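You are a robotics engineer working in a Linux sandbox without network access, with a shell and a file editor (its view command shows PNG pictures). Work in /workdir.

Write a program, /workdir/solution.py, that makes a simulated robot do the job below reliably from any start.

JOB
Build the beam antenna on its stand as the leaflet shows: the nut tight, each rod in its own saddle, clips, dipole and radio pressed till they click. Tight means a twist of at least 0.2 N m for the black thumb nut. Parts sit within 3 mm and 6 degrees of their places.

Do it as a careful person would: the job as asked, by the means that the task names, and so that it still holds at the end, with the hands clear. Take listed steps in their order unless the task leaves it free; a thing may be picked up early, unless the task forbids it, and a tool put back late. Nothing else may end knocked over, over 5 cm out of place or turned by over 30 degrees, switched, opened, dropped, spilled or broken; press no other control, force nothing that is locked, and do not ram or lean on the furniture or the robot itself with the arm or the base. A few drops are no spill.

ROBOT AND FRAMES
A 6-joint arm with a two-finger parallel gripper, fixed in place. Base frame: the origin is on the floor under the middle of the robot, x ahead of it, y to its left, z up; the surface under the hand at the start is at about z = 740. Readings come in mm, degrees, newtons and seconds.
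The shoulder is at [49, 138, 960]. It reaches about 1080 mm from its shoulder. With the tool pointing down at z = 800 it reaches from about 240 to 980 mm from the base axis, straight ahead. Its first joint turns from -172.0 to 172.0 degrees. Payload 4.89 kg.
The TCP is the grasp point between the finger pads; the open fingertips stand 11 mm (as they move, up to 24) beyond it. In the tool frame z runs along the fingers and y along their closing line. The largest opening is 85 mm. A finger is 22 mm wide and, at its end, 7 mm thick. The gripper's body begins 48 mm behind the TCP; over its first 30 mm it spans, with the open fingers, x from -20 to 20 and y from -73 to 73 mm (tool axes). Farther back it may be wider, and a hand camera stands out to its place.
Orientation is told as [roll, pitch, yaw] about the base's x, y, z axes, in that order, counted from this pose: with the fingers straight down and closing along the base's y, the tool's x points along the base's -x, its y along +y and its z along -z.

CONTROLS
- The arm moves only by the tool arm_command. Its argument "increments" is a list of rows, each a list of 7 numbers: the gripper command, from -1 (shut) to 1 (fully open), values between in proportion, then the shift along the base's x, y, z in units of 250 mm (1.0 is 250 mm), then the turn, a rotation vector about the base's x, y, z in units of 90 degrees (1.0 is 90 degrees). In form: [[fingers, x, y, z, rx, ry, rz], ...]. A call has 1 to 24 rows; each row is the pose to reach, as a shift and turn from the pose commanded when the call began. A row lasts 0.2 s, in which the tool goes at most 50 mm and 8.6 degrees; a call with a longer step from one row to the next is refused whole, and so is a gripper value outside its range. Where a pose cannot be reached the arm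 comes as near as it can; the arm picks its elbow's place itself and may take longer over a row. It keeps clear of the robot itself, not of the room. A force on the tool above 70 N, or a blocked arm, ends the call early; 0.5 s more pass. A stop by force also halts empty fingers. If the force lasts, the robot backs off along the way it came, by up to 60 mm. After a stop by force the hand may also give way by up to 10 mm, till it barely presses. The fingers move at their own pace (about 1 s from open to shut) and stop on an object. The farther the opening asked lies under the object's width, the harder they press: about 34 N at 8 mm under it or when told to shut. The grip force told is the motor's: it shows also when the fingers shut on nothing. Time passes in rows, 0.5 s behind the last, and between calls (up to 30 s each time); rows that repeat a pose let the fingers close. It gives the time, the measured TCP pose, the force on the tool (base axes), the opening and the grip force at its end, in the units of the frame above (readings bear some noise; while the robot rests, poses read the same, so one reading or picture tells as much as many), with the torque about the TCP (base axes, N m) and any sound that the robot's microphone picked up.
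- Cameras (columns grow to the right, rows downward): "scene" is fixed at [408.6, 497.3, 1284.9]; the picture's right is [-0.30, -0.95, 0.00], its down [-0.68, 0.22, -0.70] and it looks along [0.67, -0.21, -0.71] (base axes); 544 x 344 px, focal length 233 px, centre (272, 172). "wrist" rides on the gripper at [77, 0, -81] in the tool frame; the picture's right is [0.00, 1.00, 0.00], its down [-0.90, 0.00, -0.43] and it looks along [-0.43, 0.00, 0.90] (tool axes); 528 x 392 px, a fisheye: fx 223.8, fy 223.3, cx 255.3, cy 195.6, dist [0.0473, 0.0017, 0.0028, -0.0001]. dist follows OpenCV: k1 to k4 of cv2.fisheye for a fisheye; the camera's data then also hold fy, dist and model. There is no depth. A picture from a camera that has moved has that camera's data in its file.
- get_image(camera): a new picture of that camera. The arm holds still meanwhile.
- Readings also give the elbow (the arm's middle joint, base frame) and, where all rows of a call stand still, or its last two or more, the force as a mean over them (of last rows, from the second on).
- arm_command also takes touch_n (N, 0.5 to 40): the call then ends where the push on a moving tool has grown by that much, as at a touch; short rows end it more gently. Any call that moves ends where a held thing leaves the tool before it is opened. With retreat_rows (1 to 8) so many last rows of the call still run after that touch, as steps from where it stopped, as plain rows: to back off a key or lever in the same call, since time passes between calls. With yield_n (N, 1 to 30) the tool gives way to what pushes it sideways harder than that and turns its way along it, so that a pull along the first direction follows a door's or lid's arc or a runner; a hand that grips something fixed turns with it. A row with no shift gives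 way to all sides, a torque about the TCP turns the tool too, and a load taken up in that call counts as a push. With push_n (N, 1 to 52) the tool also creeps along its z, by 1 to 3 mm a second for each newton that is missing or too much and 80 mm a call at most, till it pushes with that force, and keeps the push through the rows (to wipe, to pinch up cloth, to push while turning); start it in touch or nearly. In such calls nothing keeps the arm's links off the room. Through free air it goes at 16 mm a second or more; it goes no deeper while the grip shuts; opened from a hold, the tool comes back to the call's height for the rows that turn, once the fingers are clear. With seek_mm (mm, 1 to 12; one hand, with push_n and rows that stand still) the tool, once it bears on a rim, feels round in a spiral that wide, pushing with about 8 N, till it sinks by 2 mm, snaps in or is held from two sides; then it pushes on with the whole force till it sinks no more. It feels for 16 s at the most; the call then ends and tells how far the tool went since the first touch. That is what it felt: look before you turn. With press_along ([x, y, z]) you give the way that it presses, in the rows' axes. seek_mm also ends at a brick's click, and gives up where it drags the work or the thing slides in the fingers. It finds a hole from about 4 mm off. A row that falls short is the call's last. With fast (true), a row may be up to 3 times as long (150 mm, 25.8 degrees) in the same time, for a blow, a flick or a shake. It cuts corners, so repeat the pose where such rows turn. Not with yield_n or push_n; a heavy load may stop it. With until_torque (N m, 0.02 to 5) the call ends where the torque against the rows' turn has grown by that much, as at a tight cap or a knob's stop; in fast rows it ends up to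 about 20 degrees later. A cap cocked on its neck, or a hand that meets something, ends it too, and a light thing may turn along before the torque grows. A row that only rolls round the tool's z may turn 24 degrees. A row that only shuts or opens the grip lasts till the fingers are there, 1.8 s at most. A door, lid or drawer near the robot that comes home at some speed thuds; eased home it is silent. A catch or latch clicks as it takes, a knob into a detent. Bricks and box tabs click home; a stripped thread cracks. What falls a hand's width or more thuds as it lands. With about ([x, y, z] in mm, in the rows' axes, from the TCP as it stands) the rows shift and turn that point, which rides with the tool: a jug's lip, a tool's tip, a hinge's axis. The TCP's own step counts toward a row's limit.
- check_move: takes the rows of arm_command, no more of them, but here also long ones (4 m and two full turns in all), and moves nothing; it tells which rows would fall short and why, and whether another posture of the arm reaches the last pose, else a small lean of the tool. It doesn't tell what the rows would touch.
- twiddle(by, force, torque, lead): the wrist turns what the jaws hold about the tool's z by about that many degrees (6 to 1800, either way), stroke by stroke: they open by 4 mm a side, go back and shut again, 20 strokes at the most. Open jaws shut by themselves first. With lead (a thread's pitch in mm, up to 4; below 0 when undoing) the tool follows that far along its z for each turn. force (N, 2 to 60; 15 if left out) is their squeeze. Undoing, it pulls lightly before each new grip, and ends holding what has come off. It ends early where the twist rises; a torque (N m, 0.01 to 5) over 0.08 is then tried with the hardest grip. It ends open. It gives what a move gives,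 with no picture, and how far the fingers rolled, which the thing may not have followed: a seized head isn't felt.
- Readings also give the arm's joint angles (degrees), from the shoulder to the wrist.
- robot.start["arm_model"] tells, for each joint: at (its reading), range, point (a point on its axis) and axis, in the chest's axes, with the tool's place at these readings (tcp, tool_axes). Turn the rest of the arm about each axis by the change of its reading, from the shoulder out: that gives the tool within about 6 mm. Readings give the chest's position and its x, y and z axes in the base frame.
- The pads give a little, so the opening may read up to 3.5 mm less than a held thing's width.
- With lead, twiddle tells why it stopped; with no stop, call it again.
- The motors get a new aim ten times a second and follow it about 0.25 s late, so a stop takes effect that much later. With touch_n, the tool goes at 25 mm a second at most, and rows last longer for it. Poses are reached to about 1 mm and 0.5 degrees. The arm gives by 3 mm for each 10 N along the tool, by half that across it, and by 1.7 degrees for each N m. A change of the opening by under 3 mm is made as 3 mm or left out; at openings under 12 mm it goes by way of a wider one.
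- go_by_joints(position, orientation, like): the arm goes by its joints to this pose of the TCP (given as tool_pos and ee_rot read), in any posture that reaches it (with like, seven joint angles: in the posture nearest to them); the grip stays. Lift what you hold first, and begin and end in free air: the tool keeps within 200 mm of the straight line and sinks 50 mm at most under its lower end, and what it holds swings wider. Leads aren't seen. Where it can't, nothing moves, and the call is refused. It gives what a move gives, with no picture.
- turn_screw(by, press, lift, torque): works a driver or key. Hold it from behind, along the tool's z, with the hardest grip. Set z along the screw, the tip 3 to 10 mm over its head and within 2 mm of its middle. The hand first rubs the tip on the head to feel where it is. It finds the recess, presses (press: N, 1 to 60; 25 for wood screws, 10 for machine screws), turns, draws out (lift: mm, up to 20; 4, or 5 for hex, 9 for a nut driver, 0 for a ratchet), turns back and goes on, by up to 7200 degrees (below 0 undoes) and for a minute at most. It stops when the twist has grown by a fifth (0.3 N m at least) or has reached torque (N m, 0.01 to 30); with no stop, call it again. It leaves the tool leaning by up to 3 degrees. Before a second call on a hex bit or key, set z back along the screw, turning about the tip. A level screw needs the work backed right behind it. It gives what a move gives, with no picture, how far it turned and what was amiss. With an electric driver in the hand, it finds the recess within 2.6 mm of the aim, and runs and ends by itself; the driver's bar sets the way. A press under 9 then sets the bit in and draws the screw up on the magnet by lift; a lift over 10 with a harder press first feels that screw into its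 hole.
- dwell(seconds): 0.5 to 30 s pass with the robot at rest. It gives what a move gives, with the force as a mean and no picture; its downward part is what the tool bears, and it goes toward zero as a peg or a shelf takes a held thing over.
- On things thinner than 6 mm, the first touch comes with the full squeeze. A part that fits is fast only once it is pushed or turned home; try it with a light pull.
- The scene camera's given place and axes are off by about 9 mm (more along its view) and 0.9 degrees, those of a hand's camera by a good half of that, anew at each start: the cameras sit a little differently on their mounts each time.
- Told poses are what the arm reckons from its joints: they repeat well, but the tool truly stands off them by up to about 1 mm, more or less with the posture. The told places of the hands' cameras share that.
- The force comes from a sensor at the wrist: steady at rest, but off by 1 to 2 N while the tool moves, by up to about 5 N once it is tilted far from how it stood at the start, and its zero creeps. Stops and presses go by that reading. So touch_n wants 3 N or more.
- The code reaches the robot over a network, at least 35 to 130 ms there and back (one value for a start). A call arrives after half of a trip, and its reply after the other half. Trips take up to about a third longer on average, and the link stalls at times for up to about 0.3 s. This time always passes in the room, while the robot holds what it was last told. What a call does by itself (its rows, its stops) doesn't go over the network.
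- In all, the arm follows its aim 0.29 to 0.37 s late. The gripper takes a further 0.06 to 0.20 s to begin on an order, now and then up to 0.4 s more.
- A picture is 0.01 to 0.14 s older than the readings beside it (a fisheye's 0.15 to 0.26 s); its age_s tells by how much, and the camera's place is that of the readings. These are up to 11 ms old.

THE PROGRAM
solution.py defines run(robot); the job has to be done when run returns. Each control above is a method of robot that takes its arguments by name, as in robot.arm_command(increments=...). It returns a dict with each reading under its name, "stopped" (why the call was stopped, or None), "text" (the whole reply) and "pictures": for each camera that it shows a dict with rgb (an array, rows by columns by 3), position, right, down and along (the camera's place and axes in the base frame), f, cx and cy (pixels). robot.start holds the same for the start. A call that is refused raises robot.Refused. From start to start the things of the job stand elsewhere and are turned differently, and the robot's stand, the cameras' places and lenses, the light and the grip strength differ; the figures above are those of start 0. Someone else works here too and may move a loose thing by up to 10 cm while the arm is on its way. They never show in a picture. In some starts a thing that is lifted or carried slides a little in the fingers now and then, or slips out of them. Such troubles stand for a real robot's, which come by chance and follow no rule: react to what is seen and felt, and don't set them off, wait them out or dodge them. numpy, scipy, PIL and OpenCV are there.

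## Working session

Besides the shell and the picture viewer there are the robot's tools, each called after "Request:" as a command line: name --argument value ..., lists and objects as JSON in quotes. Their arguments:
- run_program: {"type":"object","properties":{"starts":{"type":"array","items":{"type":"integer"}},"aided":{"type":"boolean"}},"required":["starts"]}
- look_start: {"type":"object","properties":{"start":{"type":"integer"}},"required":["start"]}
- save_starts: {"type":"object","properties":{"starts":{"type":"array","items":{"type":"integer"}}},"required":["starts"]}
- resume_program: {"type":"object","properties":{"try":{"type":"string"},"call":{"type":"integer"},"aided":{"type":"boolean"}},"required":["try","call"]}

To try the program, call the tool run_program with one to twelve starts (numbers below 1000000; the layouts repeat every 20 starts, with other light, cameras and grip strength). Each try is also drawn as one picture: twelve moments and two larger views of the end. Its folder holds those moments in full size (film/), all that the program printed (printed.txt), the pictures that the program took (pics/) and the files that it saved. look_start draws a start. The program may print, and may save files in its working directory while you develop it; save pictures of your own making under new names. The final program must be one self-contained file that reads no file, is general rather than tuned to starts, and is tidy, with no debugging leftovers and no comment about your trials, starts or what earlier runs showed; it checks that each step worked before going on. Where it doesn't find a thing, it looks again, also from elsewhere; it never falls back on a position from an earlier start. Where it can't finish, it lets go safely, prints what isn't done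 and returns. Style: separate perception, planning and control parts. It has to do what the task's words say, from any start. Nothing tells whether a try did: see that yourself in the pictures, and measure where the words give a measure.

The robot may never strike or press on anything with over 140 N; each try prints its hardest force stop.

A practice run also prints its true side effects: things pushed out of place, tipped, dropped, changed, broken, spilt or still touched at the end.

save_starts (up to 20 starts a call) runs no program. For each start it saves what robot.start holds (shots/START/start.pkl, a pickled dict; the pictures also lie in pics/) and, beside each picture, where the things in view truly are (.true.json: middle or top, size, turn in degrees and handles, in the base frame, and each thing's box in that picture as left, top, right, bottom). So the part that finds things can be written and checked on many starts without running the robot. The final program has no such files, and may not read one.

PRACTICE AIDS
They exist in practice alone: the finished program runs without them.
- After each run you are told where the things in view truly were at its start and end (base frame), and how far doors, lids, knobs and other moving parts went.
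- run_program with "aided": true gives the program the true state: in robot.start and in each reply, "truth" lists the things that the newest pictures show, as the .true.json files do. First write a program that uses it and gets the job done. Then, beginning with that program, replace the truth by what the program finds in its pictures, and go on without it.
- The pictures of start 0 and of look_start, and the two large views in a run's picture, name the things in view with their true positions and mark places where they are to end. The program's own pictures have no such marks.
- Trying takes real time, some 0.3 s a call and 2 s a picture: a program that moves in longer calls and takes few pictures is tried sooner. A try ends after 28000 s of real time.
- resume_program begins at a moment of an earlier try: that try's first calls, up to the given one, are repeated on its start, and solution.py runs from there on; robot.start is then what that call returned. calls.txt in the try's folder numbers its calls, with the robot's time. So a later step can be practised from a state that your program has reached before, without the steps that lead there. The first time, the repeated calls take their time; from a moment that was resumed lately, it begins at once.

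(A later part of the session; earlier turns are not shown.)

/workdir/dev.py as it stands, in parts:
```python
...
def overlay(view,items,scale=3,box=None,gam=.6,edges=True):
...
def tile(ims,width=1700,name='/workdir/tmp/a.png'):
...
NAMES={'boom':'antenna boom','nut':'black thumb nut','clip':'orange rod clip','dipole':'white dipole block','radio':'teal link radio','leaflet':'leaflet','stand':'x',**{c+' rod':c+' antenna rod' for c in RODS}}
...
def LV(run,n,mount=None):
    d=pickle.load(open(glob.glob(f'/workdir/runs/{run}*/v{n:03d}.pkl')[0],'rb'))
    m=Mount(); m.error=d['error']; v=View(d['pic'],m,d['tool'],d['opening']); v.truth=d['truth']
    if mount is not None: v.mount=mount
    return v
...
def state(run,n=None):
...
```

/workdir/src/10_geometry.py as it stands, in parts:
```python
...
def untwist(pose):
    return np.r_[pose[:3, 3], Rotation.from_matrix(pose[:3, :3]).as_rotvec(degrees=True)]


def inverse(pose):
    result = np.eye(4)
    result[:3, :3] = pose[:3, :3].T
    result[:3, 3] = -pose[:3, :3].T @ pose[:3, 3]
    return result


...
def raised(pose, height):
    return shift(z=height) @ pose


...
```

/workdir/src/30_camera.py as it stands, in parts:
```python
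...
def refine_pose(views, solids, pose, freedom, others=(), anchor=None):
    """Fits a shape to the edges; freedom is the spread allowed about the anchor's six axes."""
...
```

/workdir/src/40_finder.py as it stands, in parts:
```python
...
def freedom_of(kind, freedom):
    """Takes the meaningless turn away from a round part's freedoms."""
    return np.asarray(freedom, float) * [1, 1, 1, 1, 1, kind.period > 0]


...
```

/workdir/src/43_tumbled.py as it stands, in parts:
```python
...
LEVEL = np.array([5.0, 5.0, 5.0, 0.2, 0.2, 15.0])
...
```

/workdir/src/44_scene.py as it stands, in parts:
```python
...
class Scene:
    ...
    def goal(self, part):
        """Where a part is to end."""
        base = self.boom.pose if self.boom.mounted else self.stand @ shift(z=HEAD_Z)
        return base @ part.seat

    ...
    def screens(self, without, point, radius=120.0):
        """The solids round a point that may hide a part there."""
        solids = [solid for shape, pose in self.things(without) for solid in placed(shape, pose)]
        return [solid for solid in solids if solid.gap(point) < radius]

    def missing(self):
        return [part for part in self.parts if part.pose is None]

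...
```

```bash
cd /workdir && cat src/64_hand.py src/70_job.py; cat hooks.py tmp/drop.py
```

```text
# ----------------------------------------------------------------------------
# Control: taking, carrying and letting go.
# ----------------------------------------------------------------------------

class Hand:
    """The gripper and what it holds."""

    def __init__(self, arm, scene, planner):
        self.arm, self.scene, self.planner = arm, scene, planner
        self.part = None     # the part in the hand,
        self.held = None     # its pose in the tool frame,
        self.width = None    # its width between the fingers,
        self.refuge = None   # and a pose at which it can be set down

    def clutter(self):
        return Clutter(self.scene.things([self.part]))

    def tool_for(self, pose):
        """The tool's pose that brings the held part to a pose."""
        return pose @ inverse(self.held)

    def gap(self, pose):
        """How far the held part stands above a pose."""
        return (self.arm.pose @ self.held - pose)[2, 3]

    def grips(self):
        return self.arm.opening > self.arm.asked_opening + 2.5 and "left the tool" not in self.arm.stop

    def go(self, target):
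        """Takes the hand, with what it holds, to a pose by a clear way."""
        solids = hand_solids(self.arm.opening)
        if self.part:
            solids += placed(self.part.kind.solids, self.held)
        self.arm.travel(*self.planner.route(self.arm.aim, target, solids, self.clutter()))

    def views_round(self, point, kind):
        """Yields slanting pictures of a place from up to four sides, from as low as a kind and the things there allow."""
        arm = self.arm
        things = points_of(self.scene.things())
        top = things[np.linalg.norm((things - point)[:, :2], axis=1) < 150, 2].max(initial=BENCH_Z)
        height = max(top + 40, point[2] + 65 + 0.6 * size_of(kind))
        for yaw in (45, -45, -135, 135):
            above = hand_at(*point[:2], height, arm.reach.posture(hand_at(*point))[0] + yaw)
            for aside in (0.45, 0.2, -0.2, -0.6):
                tool = above @ shift(aside * (height - point[2]))
                if arm.reach.allows(tool) and self.scene.bench.open_at(placed(hand_solids(0), tool), point[0]):
                    self.go(tool)
                    arm.open_wide()
                    yield arm.look()
                    break

    def pick(self, part, way, refuge=None):
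        """Takes a part up, after a last look at it."""
        arm, scene = self.arm, self.scene
        part.pose = way.source
        views = []
        if slant(part.pose @ way.grip) > 20:
            views = list(itertools.islice(self.views_round(middle_of(part.kind, part.pose), part.kind), 2))
        planned = way.source @ way.grip
        arm.set_opening(way.opening)
        self.go(backed(planned, way.back))
        trouble = self._grasp(part, way, views)
        if trouble:
            arm.set_opening(way.opening)
            arm.travel(backed(planned, way.back), pace=15)
            self.planner.shunned.append(planned)
            scene.lose(part, way.source, part.tumbled)
            raise Setback(f"the {part.kind.name} {trouble}")
        tool = part.pose @ way.grip
        miss = (inverse(tool) @ arm.pose)[:3, 3] * (1, 0, 1)
        self.part, self.held, self.width = part, inverse(way.grip @ shift(*miss)), way.pinch.width
        self.refuge = part.pose if refuge is None else refuge
        if arm.feel(backed(arm.aim, 16), force=12) or not self.grips():
            raise Setback(f"the {part.kind.name} didn't come up")
        if angle_between(tool[:3, 2], -UP) > 5:
            arm.travel(backed(tool, way.back), pace=15)

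    def _grasp(self, part, way, views):
        """Shuts the fingers on a part; tells what went wrong, if anything."""
        arm = self.arm
        if way.back > Planner.LOOK_BACK:
            arm.travel(backed(part.pose @ way.grip, Planner.LOOK_BACK), pace=15)
        if not self.scene.refit(views or [arm.look()], part):
            self.scene.mirages.append((part.kind, part.pose))
            return "isn't where it was seen"
        tool = part.pose @ way.grip
        if arm.feel(backed(tool, 25), tool) and distance(arm.pose, tool) > 2.5:
            return "can't be reached: something is in the way"
        arm.set_opening(way.pinch.width - 10)
        return "isn't between the fingers" if abs(arm.opening - way.pinch.width + 1.0) > 3.0 else None

    def drag(self, part, drag):
        """Drags a part into the open; after that its place isn't known."""
        arm, opening = self.arm, drag.width + Planner.LET_GO
        arm.set_opening(opening)
        self.go(backed(drag.landing, Planner.LOOK_BACK))
        if not arm.feel(backed(drag.landing, 25), drag.landing):
            arm.feel(drag.start)
            arm.set_opening(0.0)
            arm.feel(raised(drag.end, 1.5), force=10)
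            arm.set_opening(opening)
            arm.travel(drag.end, pace=12)
        self.scene.lose(part, arm.aim)
        arm.travel(backed(arm.aim, Planner.LOOK_BACK), pace=15)

    def look_at_held(self):
        """Takes a picture and notes from it how the part now sits between the fingers."""
        view = self.arm.look()
        fit = fit_held(view, self.part.kind, self.held)
        if not (self.grips() and fit.good(0.45, 10)):
            raise Setback(f"the {self.part.kind.name} doesn't sit right in the fingers")
        self.held = fit.pose
        return view

    def let_go(self, pose):
        arm = self.arm
        self.part.pose, self.part = pose, None
        arm.set_opening(self.width + Planner.LET_GO)
        arm.travel(backed(arm.aim, 12), backed(arm.aim, Planner.LOOK_BACK), pace=15)

    def set_down(self):
        """Puts the held part on its refuge."""
        self.go(raised(self.tool_for(self.refuge), 20))
        fit = fit_held(self.arm.look(), self.part.kind, self.held)
        if fit.good(0.45, 10):
            self.held = fit.pose
        self.arm.travel(raised(self.tool_for(self.refuge), 12), pace=5)
        self.arm.feel(raised(self.tool_for(self.refuge), -3), force=3, pace=2)
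        if not self.grips():
            raise Setback(f"the {self.part.kind.name} slipped out")
        self.let_go(self.refuge)

    def empty(self):
        """After a setback: sets down what the hand still holds, or notes that it has lost it."""
        if not self.part:
            return
        self.arm.set_opening(self.width - 10)
        if self.grips():
            self.set_down()
        else:
            self.scene.lose(self.part, self.arm.pose)
            self.part = None


# ----------------------------------------------------------------------------
# Control: the job.
# ----------------------------------------------------------------------------

@dataclass(frozen=True)
class Joint:
    """How a part goes on to its seat; the heights are over the seat."""
    meets: float             # here it first meets the stud, pegs or hole
    entered: float           # below this, they have entered
    snap_top: float = 0.0    # for a part that clicks home: the height of its top


JOINTS = {BOOM: Joint(24.0, 3.0), NUT: Joint(8.0, 6.4), CLIP: Joint(7.0, 3.8, 13.0),
          DIPOLE: Joint(7.0, 4.0, DIPOLE_Z), RADIO: Joint(9.0, 5.5, 42.0),
          **{rod: Joint(12.0, 3.0) for rod in RODS.values()}}
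NUT_PITCH = 1.0
NUT_STROKES = 60
NUT_TORQUE = 0.35
SETBACKS = 14


class Builder:
    """Puts the parts together in the leaflet's order."""

    def __init__(self, robot):
        self.arm = Arm(robot, Mount())
        self.scene = Scene()
        self.planner = Planner(self.arm.reach, self.scene)
        self.hand = Hand(self.arm, self.scene, self.planner)
        self.surveyor = Surveyor(self.arm, self.scene, self.hand)

    def build(self):
        for _ in range(SETBACKS):
            try:
                self.hand.empty()
                self._work()
                break
            except Setback as setback:
                print(f"Setback: {setback}.")
        self._stand_clear()
        undone = [part.kind.name for part in self.scene.parts if not part.fast]
        print("Not done: " + ", ".join(undone) + "." if undone else "The antenna is built.")

    def _work(self):
        """Does whatever is still to be done."""
        scene = self.scene
        if scene.mislaid():
            self.surveyor.survey()
        for part in scene.missing():
            self.surveyor.hunt(part)
        for part in self.planner.shut_in():
            self._park(part)
        for part in scene.parts:
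            if part.pose is None:
                raise Setback(f"the {part.kind.name} isn't to be seen")
            if not part.mounted:
                self._mount(part)
            if not part.fast:
                self._tighten(part) if part.kind is NUT else self._push_home(part)
        self._inspect(scene.parts[1:])

    def _stand_clear(self):
        try:
            self.hand.empty()
            self.arm.travel(raised(self.arm.aim, max(OVERVIEW_Z - self.arm.aim[2, 3], 0)))
        except Setback as setback:
            print(f"Setback: {setback}.")

    def _inspect(self, parts):
        """Makes sure from above that parts sit on their seats."""
        views = self.surveyor.antenna_views()
        astray = [part for part in parts if not self.scene.seated(views, part)]
        for part in astray:
            self.scene.lose(part, part.pose)
        if astray:
            raise Setback(f"the {astray[0].kind.name} isn't on its seat")

    def _park(self, part):
        """Moves a part to a free place, turning it towards upright; tells whether there was a way."""
        way = self.planner.parking(part)
        if way:
            self.hand.pick(part, way, refuge=way.goal)
            self.hand.set_down()
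        return bool(way)

    def _way_to_seat(self, part):
        """Plans how a part gets to its seat; one that is shut in or has tumbled is first moved."""
        planner = self.planner
        for _ in range(8):
            way = planner.mounting(part, 0) or planner.mounting(part, 60 if part.kind is RADIO else 15)
            if not way and self._park(part):
                continue
            way = way or planner.mounting(part, 60)
            drag = None if way else planner.dragging(part)
            if not drag:
                return way
            self.hand.drag(part, drag)
            self.surveyor.hunt(part)
            if part.pose is None:
                raise Setback(f"the {part.kind.name} isn't to be seen")
        return None

    def _mount(self, part):
        """Brings a part to its seat and, if it is one that clicks, presses it home."""
        hand, joint = self.hand, JOINTS[part.kind]
        way = self._way_to_seat(part)
        if way is None:
            self.scene.lose(part, part.pose)
            raise Setback(f"the {part.kind.name} can't be brought to its seat")
        hand.pick(part, way)
        clicks = self.arm.clicks
        if not any(self._lower(way.goal, joint) for _ in range(3)):
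            raise Setback(f"the {part.kind.name} doesn't go on to its seat")
        rests = way.goal
        if part.kind is NUT:
            rests = raised(way.goal, hand.gap(way.goal))
            self.arm.press(4, rows=4)
            self.arm.follow(self.arm.rolling(NUT_STROKE), until_torque=0.1)
        elif joint.snap_top:
            self._press((18, 25, 31), clicks, self.arm.pose[2, 3] - hand.gap(way.goal) - 2.5)
        part.mounted = True
        part.fast = self.arm.clicks > clicks if joint.snap_top else part.kind is not NUT
        hand.let_go(rests)
        self._check(part)

    def _check(self, part):
        """Makes sure by a picture, or else by more of them, that a part sits on its seat."""
        view = self.arm.look()
        if not self.scene.seated([view], part):
            self._inspect([part])
        elif part.kind in (BOOM, NUT):
            self.scene.refit_boom([view])

    def _lower(self, goal, joint):
        """Lines the held part up and lowers it; tells whether its stud, pegs or pin have entered."""
        arm, hand = self.arm, self.hand
        hand.go(hand.tool_for(raised(goal, joint.meets + 12)))
        view = hand.look_at_held()
        goal = self.scene.sighted_goal(view, hand.part, goal, hand.held)
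        tool = hand.tool_for(goal)
        if not self.planner.can_let_go(hand.clutter(), hand.part.kind, tool, hand.width):
            raise Setback(f"the {hand.part.kind.name} has slid too far in the fingers")
        arm.travel(raised(tool, joint.meets + 3), pace=5)
        touched = arm.feel(raised(tool, -3), force=4, pace=2)
        if touched and hand.grips() and hand.gap(goal) > joint.entered and hand.part.kind not in RODS.values():
            arm.press(8, seek_mm=3)
            arm.follow([shift(*(arm.aim - tool)[:3, 3]) @ tool] * 3)
        if not hand.grips():
            raise Setback(f"the {hand.part.kind.name} slipped out")
        return touched and hand.gap(goal) <= joint.entered

    def _press(self, forces, clicks, floor):
        """Presses harder and harder till a click is heard, or the hand has sunk to a floor."""
        arm = self.arm
        for force in forces:
            if arm.clicks > clicks or arm.pose[2, 3] < floor:
                break
            arm.press(force, rows=8)
        arm.press(1.5, rows=5)

    def _push_home(self, part):
        """Presses a part that hasn't clicked yet with the tips of the shut fingers."""
        arm, joint = self.arm, JOINTS[part.kind]
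        tool = self.planner.pushing(part, joint.snap_top)
        if tool is None:
            raise Setback(f"the {part.kind.name} can't be pressed")
        arm.set_opening(0.0)
        self.hand.go(raised(tool, joint.meets + 6))
        clicks = arm.clicks
        if arm.feel(raised(tool, -2), force=4, pace=2):
            self._press((25, 36, 46), clicks, tool[2, 3] - 2.5)
        home = arm.clicks > clicks or abs(arm.pose[2, 3] - tool[2, 3]) < 1.0
        arm.travel(raised(tool, 30), pace=15)
        arm.set_opening(FULL_OPENING / 2)
        self._check(part)
        if not home:
            raise Setback(f"the {part.kind.name} doesn't click")
        part.fast = True

    def _tighten(self, nut):
        """Runs the nut down in short strokes with a light grip, then tightens it."""
        arm, seat = self.arm, self.scene.goal(nut)
        width = PINCHES[NUT][0].width
        start = self.planner.nut_grip(seat, NUT_STROKE / 2)
        height = (nut.pose - seat)[2, 3]
        lead = NUT_PITCH * NUT_STROKE / 360
        arm.set_opening(width + 6)
        self.hand.go(raised(start, height + 22))
        idle = arm.force
        if arm.feel(raised(start, height)):
            raise Setback("the fingers don't get round the nut")
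        for _ in range(NUT_STROKES):
            resists = "torque" in arm.stop
            back = [arm.aim, *arm.rolling(wrap(heading(arm.aim) - heading(start))), raised(start, height)]
            arm.follow(back + back[-1:], [width + 6] * len(back) + [width - 5])
            if resists:
                arm.twiddle(by=NUT_STROKE, lead=NUT_PITCH, force=25, torque=NUT_TORQUE)
                nut.fast = "torque" in arm.stop
                if nut.fast:
                    break
            else:
                arm.follow(arm.rolling(NUT_STROKE, lead), until_torque=0.08)
                start = shift(*np.clip(0.05 * (arm.force - idle)[:2], -0.3, 0.3)) @ start
            height = max(height - lead, 0.0)
            nut.pose = raised(seat, height)
        arm.set_opening(width + 6)
        arm.travel(backed(arm.aim, 12), backed(arm.aim, Planner.LOOK_BACK), pace=15)
        if not nut.fast:
            raise Setback("the nut doesn't get tight")
        nut.pose = seat
        self._check(nut)


def run(robot):
    Builder(robot).build()

# ---- dev hooks ----
import pickle as _pk, time as _tm, sys as _sys, base64 as _b64, zlib as _zl, traceback as _tb
np.set_printoptions(suppress=True,linewidth=200,precision=2)
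_LOG=open('log.txt','w')
_N=[0,0]; _T0=_tm.process_time()
def log(*a): print(f'[{_N[0]} v{_N[1]} {_tm.process_time()-_T0:.0f}s]',*a,file=_LOG,flush=True)
def P(pose): return None if pose is None else np.r_[pose[:3,3],yaw_of(pose),angle_between(pose[:3,2],UP)].round(2)
def H(pose): return np.r_[pose[:3,3],heading(pose),angle_between(pose[:3,2],-UP)].round(2)
class _Spy:
    def __init__(s,r): s.r=r; s.start=r.start; s.Refused=r.Refused
    def __getattr__(s,n):
        def f(**k):
            r=getattr(s.r,n)(**k); _N[0]+=1
            if n=='get_image': s.img=r; return r
            k2={a:b for a,b in k.items() if a not in('increments','press_along')}
            extra=[l for l in r['text'].split('\n') if not l.startswith(('time','tool_pos','ee_rot','contact_f','torque','width','gripper_f','joint','elbow','chest','mean force'))]
            if 'tool_pos' in r: log('   ',n[:7],len(k.get('increments',[])),k2 or '',H(tool_pose(r)),'F',np.array(r['contact_force']),'T',np.array(r['torque']),'w',r['width'],'t',r['time'],*extra)
            else: log(n,r['text'])
            return r
        return f
def _wrap(cls,name,before=None,after=None):
    old=getattr(cls,name) if cls else globals()[name]
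    def f(*a,**k):
        x=before(*a,**k) if before else None
        r=old(*a,**k)
        if after: after(r,x,*a,**k)
        return r
    setattr(cls,name,f) if cls else globals().__setitem__(name,f)
_ai=Arm.__init__
Arm.__init__=lambda s,robot,mount: _ai(s,_Spy(robot),mount)
def _looked(v,x,s):
    _N[1]+=1; v.n=_N[1]
    _pk.dump(dict(pic=s.robot.img['pictures']['wrist'],tool=v.tool,opening=s.opening,error=s.mount.error.copy(),truth=s.robot.img.get('truth')),open(f'v{_N[1]:03d}.pkl','wb'))
_wrap(Arm,'look',after=_looked)
_LAST=[None]
_wrap(None,'refine_pose',after=lambda r,*a,**k:_LAST.__setitem__(0,r))
def _sh(): return '%.2f/%d'%(_LAST[0].share,_LAST[0].count)
_wrap(None,'fit_held',after=lambda r,x,v,kind,held:log('held',untwist(inverse(held)@r.pose),'%.2f/%d'%(r.share,r.count)))
_wrap(Scene,'refit',lambda s,v,p:p.pose,lambda r,x,s,v,p:log('refit',r,P(p.pose),'was',P(x),_sh()))
_wrap(Scene,'seated',after=lambda r,x,s,v,p:log('seated',p.kind.name,r,untwist(inverse(p.pose)@_LAST[0].pose),_sh()))
_wrap(Scene,'refit_boom',after=lambda r,x,s,v:log('boom now',P(s.boom.pose),_sh()))
_wrap(Scene,'sighted_goal',after=lambda r,x,s,v,p,g,h:log('sighted',(r-g)[:3,3],round(wrap(yaw_of(r)-yaw_of(g)),2),_sh()))
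_wrap(Hand,'gap',after=lambda r,x,s,g:log('gap %.2f'%r))
_wrap(Surveyor,'survey',lambda s:(log('SURVEY'),s.scene.missing())[1],lambda r,x,s:[log('found',p.kind.name,P(p.pose)) for p in x])
_wrap(Surveyor,'_calibrate',after=lambda r,x,s,o:log('calib',s.arm.mount.error,P(s.scene.stand)))
_si=Setback.__init__
def _sinit(s,m): _si(s,m); log('SETBACK',m)
Setback.__init__=_sinit
def save_state(b):
    sc=b.scene
    d=dict(error=b.arm.mount.error,told=b.arm.mount._told[:12],stand=sc.stand,parts=[(p.pose,p.mounted,p.fast) for p in sc.parts],fix={k:v[1] for k,v in sc.fixtures.items() if isinstance(k,str)},extra=[(next(i for i,(kk,_) in enumerate(SEATS) if kk.solids is v[0]),v[1]) for k,v in sc.fixtures.items() if not isinstance(k,str)],seats=[next(i for i,(_,st) in enumerate(SEATS) if st is p.seat) for p in sc.parts],
           fingers=b.arm.asked_opening,lost=sc.lost_at,aim=b.arm.aim,bench=None if sc.bench is None else (sc.bench.corner,sc.bench.bare.astype(np.uint8)))
    open(f'state_{_N[0]}.txt','w').write(_b64.b64encode(_zl.compress(_pk.dumps(d))).decode())
def load_state(b,txt,n=0):
    d=_pk.loads(_zl.decompress(_b64.b64decode(txt))); sc=b.scene; _N[0]=n
    b.arm.mount.error=d['error']; b.arm.mount._told=d['told']; sc.stand=d['stand']
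    if 'seats' in d: sc.parts=[sc.parts[i] for i in d['seats']]
    for p,(q,m,*f) in zip(sc.parts,d['parts']): p.pose,p.mounted,p.fast=q,m,(f or [m])[0]; p.tumbled=q is None
    sc.lost_at=d.get('lost',[])
    sc.fixtures={k:({'rest':ROD_REST,'holder':HOLDER}[k],v) for k,v in d['fix'].items()}
    for n,(i,q) in enumerate(d.get('extra',[])): sc.fixtures[n]=(SEATS[i][0].solids,q)
    b.arm.asked_opening=d['fingers']; b.arm.aim=d['aim']
    if d.get('bench'):
        o,room=d['bench']; sc.bench=Bench(o+700); sc.bench.bare=room>0; sc.bench.add([])
for _n in ('_mount','_park','_tighten','_push_home'):
    _wrap(Builder,_n,lambda b,p,_n=_n:(log(_n[1:].upper(),p.kind.name,P(p.pose)),save_state(b)))
_wrap(Hand,'pick',lambda s,p,w,refuge=None:log('way',w.pinch.point,w.pinch.closing,'open',w.opening,'back',w.back,H(w.source@w.grip),'>',H(w.goal@w.grip)))
_ARM=[None]
_wrap(Arm,'look',after=lambda r,x,s:_ARM.__setitem__(0,s))
_NAMES={'boom':'antenna boom','nut':'black thumb nut','clip':'orange rod clip','dipole':'white dipole block','radio':'teal link radio',**{c+' rod':c+' antenna rod' for c in RODS}}
def truth_of(kind,point=None):
    ts=[t for t in (_ARM[0].robot.img.get('truth') or []) if t['name'].startswith(_NAMES[kind.name]) or _NAMES[kind.name] in t['name']]
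    if point is not None: ts=sorted(ts,key=lambda t:np.linalg.norm(np.array(t['centre'])-point))[:1]
    return [(t['centre'],t['yaw'],t['tilt']) for t in ts]
def _idd(r,x,s,vs,p,pt):
    if p.mounted: return log('IDENT',p.kind.name,'ON SEAT',[v.n for v in vs],untwist(inverse(p.pose)@_LAST[0].pose),_sh(),'TRUTH',truth_of(p.kind,pt))
    f=_FT[0]
    log('IDENT',p.kind.name,r,'mounted' if p.mounted else '',[v.n for v in vs],pt,None if f.pose is None else (apply(f.pose,core_of(p.kind)[0][:3,3]),f.pose[:3,2]),'%.2f/%d'%(f.share,f.count),'TRUTH',truth_of(p.kind,pt))
_FT=[None]
_wrap(None,'fit_tumbled',after=lambda r,*a:_FT.__setitem__(0,r))
_wrap(Scene,'identify',after=_idd)
_B=[None]
_wrap(Builder,'build',lambda b:_B.__setitem__(0,b))
_wrap(Surveyor,'hunt',lambda s,p:(log('HUNT',p.kind.name,s.scene.lost_at),save_state(_B[0]) if _B[0] else 0))
_wrap(Hand,'drag',lambda s,p,w:log('DRAG',p.kind.name,P(p.pose),H(w.start),(w.end-w.start)[:2,3],'w %.0f'%w.width,'slide' if w.landing is w.end else 'above'))
# dev: lets each part fall once at a random time of its carry
_RNG=[None]; _DROP=dict(t=None,done=set(),now=0.0,share=1.0,first=0,span=(1.0,7.5))
_note0=Arm._note
def _note1(s,reply): _note0(s,reply); _DROP['now']=reply['time']
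Arm._note=_note1
_grasp0=Hand._grasp
def _grasp1(s,part,*a,**k):
    r=_grasp0(s,part,*a,**k); _DROP['t']=None; i=s.scene.parts.index(part)
    if r is None and part not in _DROP['done'] and i>=_DROP['first'] and _DROP.get('mounting') is part:
        _DROP['done'].add(part)
        if _RNG[0].random()<_DROP['share']: _DROP['t']=_DROP['now']+0.4+_RNG[0].uniform(*_DROP['span'])
    return r
Hand._grasp=_grasp1
_wrap(Builder,'_mount',lambda b,p:_DROP.update(mounting=p))
_follow0=Arm.follow
def _follow1(s,poses,openings=None,**o):
    h=_B[0].hand if _B[0] else None
    if _DROP['t'] and h and h.part and not openings and set(o)<={'touch_n'}:
        k=max(int((_DROP['t']-_DROP['now']-0.3)/0.2),0)
        if k<len(poses):
            _DROP['t']=None; shut=s.asked_opening; ps=(list(poses)+[poses[-1]]*3)[:k+3]
            if not _follow0(s,ps,[shut]*k+[h.width+8]*3,**o) and s.opening<h.width+2:
                _follow0(s,[s.aim],[shut]); s.stop='touch'; return False
            log('DROPPED',h.part.kind.name,H(s.pose))
            _follow0(s,[s.aim]*2,[h.width+8]*2); _follow0(s,[raised(s.aim,25)]*2); _follow0(s,[s.aim],[shut]); s.stop='the held thing left the tool'; s.aim=s.pose
            return False
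    return _follow0(s,poses,openings,**o)
Arm.follow=_follow1
def drop_build(b):
    _B[0]=b; _RNG[0]=np.random.default_rng(int(abs(b.arm.robot.start['pictures']['scene']['position'][0])*1000)+_DROP.get('seed',0)); fails={}
    while True:
        try:
            b.hand.empty(); b._work(); break
        except Setback as e:
            todo=[p for p in b.scene.parts if not p.fast]
            if not todo: break
            p=todo[0]; fails[p]=fails.get(p,0)+1
            if fails[p]>=_DROP.get('tries',3) and b.hand.part is None:
                log('GAVE UP',p.kind.name); print('gave up',p.kind.name)
                if p.kind in (BOOM,NUT): break
                if p.pose is not None: b.scene.fixtures[id(p)]=(p.kind.solids,p.pose)
                b.scene.parts.remove(p)
            if fails[p]>6: break
        except Exception:
            log('CRASH',_tb.format_exc()); print('crash'); break
    b._stand_clear(); print('dropped',len(_DROP['done']),'undone',[p.kind.name for p in b.scene.parts if not p.fast])
def run(robot):
    drop_build(Builder(robot))
```

```bash
cd /workdir && cat dev.py tmp/t6.py tmp/plan_test.py ev.sh lg.sh res.sh show.sh tmp/ed.py; ls runs | tail -30
```

```text
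import pickle,sys,glob,os
for f in sorted(glob.glob('/workdir/src/[0-9]*.py')): exec(compile(open(f).read(),f,'exec'))
R0=np.diag([-1.,1,-1])
def tp(r):
    T=shift(*r['tool_pos']); T[:3,:3]=Rotation.from_euler('xyz',r['ee_rot'],degrees=True).as_matrix()@R0; return T
def overlay(view,items,scale=3,box=None,gam=.6,edges=True):
    im=(255*np.clip(view.rgb/255,0,1)**gam).astype(np.uint8)[:,:,::-1]
    outs=[Outline(view,s,p,2) for s,p in items]; outs=[o for o in outs if o.count]
    if box is None:
        px=np.vstack([o.pixels for o in outs]) if outs else np.array([[100,100],[400,300]]); lo=np.maximum(px.min(0)-10,0).astype(int); hi=(px.max(0)+10).astype(int); box=(*lo,*hi)
    im=cv2.resize(im[box[1]:box[3],box[0]:box[2]],None,fx=scale,fy=scale,interpolation=cv2.INTER_CUBIC)
    for o in outs:
        f,s=o.edges(1.5)
        for p,ff,ss in zip(o.pixels,f,s):
            q=((p-box[:2]+.5)*scale-.5)
            cv2.circle(im,(int(round(q[0])),int(round(q[1]))),1,(0,255,0) if ss>.5 and abs(ff)<.9 else (0,0,255),-1)
    return im
def tile(ims,width=1700,name='/workdir/tmp/a.png'):
    rows=[];row=[];w=0
    for im in ims:
        if row and w+im.shape[1]>width: rows.append(row);row=[];w=0
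        row.append(im);w+=im.shape[1]+3
    rows.append(row); out=np.zeros((sum(max(i.shape[0] for i in r)+3 for r in rows),max(sum(i.shape[1]+3 for i in r) for r in rows),3),np.uint8); y=0
    for r in rows:
        x=0
        for im in r: out[y:y+im.shape[0],x:x+im.shape[1]]=im; x+=im.shape[1]+3
        y+=max(i.shape[0] for i in r)+3
    cv2.imwrite(name,out)
def fitdims(views,build,dims,free,pose,freedom,mount=False,iters=8):
    dims=dict(dims)
    for it in range(iters):
        reach=3 if it<3 else 1.5
        A=[];F=[];S=[]
        sol=build(dims)
        for v in views:
            o=Outline(v,sol,pose,reach)
            if not o.count: continue
            f,s=o.edges(reach)
            own=np.argmin([np.abs(x.gap(o.points))+(0 if x.look else 9)+(o.looks!=x.look)*5 for x in sol],0)
            cols=[];base=o.points.copy()
            for k in free:
                d2=dict(dims);d2[k]+=.05;s2=build(d2);P=base.copy()
                for i,(a,b) in enumerate(zip(sol,s2)):
                    m=own==i
                    if m.any(): P[m]=apply(b.pose,apply(inverse(a.pose),base[m])*(b.half+1e-9)/(a.half+1e-9))
                o.points=P; cols.append(o.across(pose)/.05); o.points=base
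            A.append(np.c_[o.slopes(pose),o.mount_slopes(pose),np.ones(o.count),np.array(cols).T.reshape(o.count,-1)]);F.append(f);S.append(s)
        A=np.vstack(A);F=np.hstack(F);S=np.hstack(S)
        pr=1/np.r_[np.maximum(freedom,1e-3),[10 if mount else 1e-3]*6,.3,[2]*len(free)]**2; st=np.zeros(A.shape[1])
        for _ in range(5):
            w=edge_weights(F-A@st,S,reach/2)/.5**2; H=(A.T*w)@A+np.diag(pr); st=np.linalg.solve(H,(A.T*w)@F)
        pose=pose@twist(st[:6]); views[0].mount.error=views[0].mount.error+st[6:12]
        for k,x in zip(free,st[13:]): dims[k]+=x
    sd=np.sqrt(np.diag(np.linalg.inv(H))); r=(F-A@st)[S>.5]
    print('pose',untwist(pose).round(2),'mount',views[0].mount.error.round(2),sd[6:12].round(2) if mount else '','bias %.2f'%st[12],'mad %.2f'%np.median(abs(r)),len(r),len(F))
    print('  ',' '.join(f'{k}={dims[k]:.2f}({s:.2f})' for k,s in zip(free,sd[13:])))
    return dims,pose
NAMES={'boom':'antenna boom','nut':'black thumb nut','clip':'orange rod clip','dipole':'white dipole block','radio':'teal link radio','leaflet':'leaflet','stand':'x',**{c+' rod':c+' antenna rod' for c in RODS}}
np.set_printoptions(suppress=True,linewidth=200,precision=2)
def LV(run,n,mount=None):
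    d=pickle.load(open(glob.glob(f'/workdir/runs/{run}*/v{n:03d}.pkl')[0],'rb'))
    m=Mount(); m.error=d['error']; v=View(d['pic'],m,d['tool'],d['opening']); v.truth=d['truth']
    if mount is not None: v.mount=mount
    return v
def P(pose): return np.r_[pose[:3,3],yaw_of(pose),angle_between(pose[:3,2],UP)].round(2)
def H(pose): return np.r_[pose[:3,3],heading(pose),angle_between(pose[:3,2],-UP)].round(2)
def show(run,ns,box=(150,130,370,330),scale=2.5,gam=.7):
    ims=[]
    for n in ns:
        v=LV(run,n); im=(255*np.clip(v.rgb/255,0,1)**gam).astype(np.uint8)[box[1]:box[3],box[0]:box[2],::-1]
        im=cv2.resize(im,None,fx=scale,fy=scale,interpolation=cv2.INTER_CUBIC); cv2.putText(im,str(n),(3,18),0,.7,(0,255,255),2); ims.append(im)
    tile(ims)
def state(run,n=None):
    import base64,zlib
    fs=sorted(glob.glob(f'/workdir/runs/{run}*/state_*.txt'),key=lambda f:int(f.split('_')[-1][:-4])); fs=[f for f in fs if n is None or int(f.split('_')[-1][:-4])<=n]
    d=pickle.loads(zlib.decompress(base64.b64decode(open(fs[-1]).read()))); sc=Scene(); sc.stand=d['stand']
    if 'seats' in d: sc.parts=[sc.parts[i] for i in d['seats']]
    sc.lost_at=d.get('lost',[])
    for p,(q,m,*f) in zip(sc.parts,d['parts']): p.pose,p.mounted,p.fast=q,m,(f or [m])[0]
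    sc.fixtures={k:({'rest':ROD_REST,'holder':HOLDER}[k],v) for k,v in d['fix'].items()}
    for n,(i,q) in enumerate(d.get('extra',[])): sc.fixtures[n]=(SEATS[i][0].solids,q)
    o,room=d['bench']; sc.bench=Bench(o+700); sc.bench.bare=room>0; sc.bench.add([]); return sc
# offline: identify on logged views
exec(open('/workdir/dev.py').read())
import time
def idf(run,call,ns,pt):
    sc=state(run,call); part=sc.missing()[0]; t=time.time()
    r=sc.identify([LV(run,n) for n in ns],part,np.array(pt,float)); print(run,part.kind.name,r,part.mounted,r and P(part.pose),r and part.pose[:3,2].round(2),'%.0fs'%(time.time()-t))
if __name__=='__main__':
    idf('017_start100',95,(30,31,32,33),(670,390,815)); idf('017_start103',150,(45,46,47,48),(620,290,815)); idf('017_start105',256,(81,82,83,84),(670,390,815))
    idf('017_start105',80,(23,24,25,26),(670,390,795)); idf('017_start103',80,(23,24,25,26),(620,290,795)); idf('017_start107',92,(25,26,27,28),(670,340,795))
    idf('017_start100',62,(21,22,23,24),(670,390,795)); idf('017_start107',456,(111,112,113,114),(670,380,818)); idf('017_start106',649,(180,181,182,183),(720,485,812))
exec(open('/workdir/dev.py').read())
import time
LAY=pickle.load(open('tmp/lay.pkl','rb'))
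def scene_of(s):
    L=LAY[s]; sc=Scene(); x,y=L['stand'][:2,3]; sc.stand=upright(round((x-20)/50)*50+20,round((y-40)/50)*50+40,740,-90)
    T=list(L['things'])
    for p in sc.parts:
        t=[t for t in T if t['name']==NAMES[p.kind.name]][0]; T.remove(t)
        p.pose=upright(*t['centre'][:2],740,t['yaw'])@shift(z=p.kind.heights[0])
    sc._note_fixtures(); ov=[]
    for k in (0,1):
        a,r=pickle.load(open(f'runs/00{5 if s<10 else 6}_start{s}/sv{k}.pkl','rb')); ov.append(View(r['pictures']['wrist'],Mount(),tp(a),85))
    sc.bench=Bench(sc.stand[:2,3]); sc.bench.add(ov)
    return sc
RE=Reach(pickle.load(open('shots/0/start.pkl','rb')))
def tl(w): return '' if H(w.goal@w.grip)[4]<1 else 't%.0f'%H(w.goal@w.grip)[4]
if __name__=='__main__':
  for s in map(int,sys.argv[1:]):
    t0=time.time(); sc=scene_of(s); out=[]; pl=Planner(RE,sc)
    for p in pl.shut_in():
        w=pl.parking(p)
        out.append(f'P:{p.kind.name[:4]}{tl(w)}>{distance(p.pose,w.goal):.0f}' if w else 'NOSPOT'); p.pose=w.goal if w else p.pose
    for p in sc.parts:
        w=pl.mounting(p,0) or pl.mounting(p,15)
        out.append(p.kind.name[:2]+('!!' if not w else tl(w)+('*' if w.pinch.cost else '')+('' if w.back==50 else 'B')))
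        if p.kind in (CLIP,DIPOLE,RADIO) and pl.pushing(p,JOINTS[p.kind].snap_top) is None: out.append('NOPUSH')
        p.pose=sc.goal(p); p.mounted=True
    print(s,*out,'%.0fs'%(time.time()-t0),flush=True)
#!/bin/bash
# ev.sh run [width] : events only
cat /workdir/runs/$1*/log.txt | grep -E "DROPPED|IDENT|SETBACK|GAVE|CRASH|PARK|DRAG|Error" | sed -E "s/; the commanded pose now.*//; s/ [0-9]+s\]/]/; s/array//g; s/ +/ /g; s/\[ /[/g; s/\.0\b//g; s/([0-9]\.[0-9])[0-9]+([], ])/\1\2/g; s/,//g" | cut -c1-${2:-200}
#!/bin/bash
# lg.sh run from to : compact log
cat /workdir/runs/$1*/log.txt | awk -v a=$2 -v b=$3 '{n=substr($1,2)+0; if(n>=a&&n<=b)print}' | grep -v STATE | sed -E "s/; the commanded pose now.*//; s/the force on the tool changed by as much as was asked/TOUCH/; s/arm_com//; s/ [0-9]+s\]/]/; s/ +/ /g; s/\[ /[/g; s/(0\.[0-9]{2})[0-9]+/\1/; s/'//g" | cut -c1-${4:-260}
#!/bin/bash
# res.sh run call devfile : build for resume_program; devfile uses resumed(robot)
cd /workdir; cat > tmp/_state.py <<F
def resumed(robot):
    b=Builder(robot); load_state(b,"$(cat runs/$1*/state_$2.txt)",$2); return b
F
./build.sh tmp/_state.py $3
#!/bin/bash
cd /workdir; OMP_NUM_THREADS=1 python3 -c "exec(open('dev.py').read()); $1"
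def sub(f,a,b):
    f='/workdir/'+f; s=open(f).read(); assert s.count(a)==1,(f,a,s.count(a)); open(f,'w').write(s.replace(a,b))
def cut(f,a,b,new=''):
    f='/workdir/'+f; s=open(f).read(); assert s.count(a)==1,(f,a,s.count(a)); i=s.index(a); j=s.index(b,i) if b else len(s); open(f,'w').write(s[:i]+new+s[j:])
007_start9
008_start0
009_start13
010_start13
011_start13
012_start0
012_start16
012_start4
012_start9
013_start0
014_start0
015_start16
015_start21
015_start22
015_start23
015_start24
015_start25
015_start26
015_start27
015_start28
015_start29
015_start30
015_start31
016_start23
017_start100
017_start103
017_start105
017_start106
017_start107
017_start111
```

```bash
cd /workdir; cat >> tmp/t7.py <<'E'
exec(open('/workdir/dev.py').read())
def seat(run,call,ns):
    sc=state(run,call); part=sc.missing()[0]; views=[LV(run,n) for n in ns]; goal=sc.goal(part); screens=sc.screens((),goal[:3,3],300)
    for h in (0,3,5,7,9):
        seated=raised(goal,h)
        fit=refine_pose(views,part.kind.solids,seated,freedom_of(part.kind,LEVEL),screens)
        print(run,part.kind.name,h,untwist(inverse(goal)@fit.pose),'%.2f/%d'%(fit.share,fit.count))
    print([ (t['centre'],t['tilt']) for t in views[-1].truth if t['name']==NAMES[part.kind.name]])
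    return [overlay(v,[(part.kind.solids,fit.pose)],scale=5) for v in views]
ims=seat('017_start100',95,(30,31,32,33))+seat('017_start103',150,(45,46,47,48))+seat('017_start105',256,(81,82,83,84))
tile(ims)
E
OMP_NUM_THREADS=1 python3 tmp/t7.py
```

```text
017_start100 nut 0 [-0.33 -0.04  6.04  0.01 -0.01  0.  ] 0.84/236
017_start100 nut 3 [-0.33 -0.04  6.05  0.01 -0.01  0.  ] 0.84/236
017_start100 nut 5 [-0.33 -0.04  6.05  0.01 -0.01  0.  ] 0.84/236
017_start100 nut 7 [-0.33 -0.04  6.05  0.01 -0.01  0.  ] 0.84/236
017_start100 nut 9 [-0.33 -0.04  6.06  0.01 -0.01  0.  ] 0.84/236
[([670.0, 390.0, 822.0], 0)]
017_start103 nut 0 [-0.15 -0.34  5.78 -0.    0.02  0.  ] 0.84/244
017_start103 nut 3 [-0.15 -0.34  5.78 -0.    0.02  0.  ] 0.84/244
017_start103 nut 5 [-0.15 -0.34  5.78 -0.    0.02  0.  ] 0.84/244
017_start103 nut 7 [-0.15 -0.34  5.78 -0.    0.02  0.  ] 0.84/244
017_start103 nut 9 [-0.15 -0.34  5.79 -0.    0.02 -0.  ] 0.84/244
[([620.0, 290.0, 822.0], 0)]
017_start105 nut 0 [-0.04  0.06  5.88 -0.01 -0.01 -0.  ] 0.90/272
017_start105 nut 3 [-0.04  0.06  5.88 -0.01 -0.01 -0.  ] 0.90/272
017_start105 nut 5 [-0.04  0.06  5.88 -0.01 -0.01 -0.  ] 0.90/272
017_start105 nut 7 [-0.04  0.06  5.88 -0.01 -0.01 -0.  ] 0.90/272
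017_start105 nut 9 [-0.04  0.06  5.89 -0.01 -0.01 -0.  ] 0.90/272
[([670.0, 390.0, 822.0], 0)]
```

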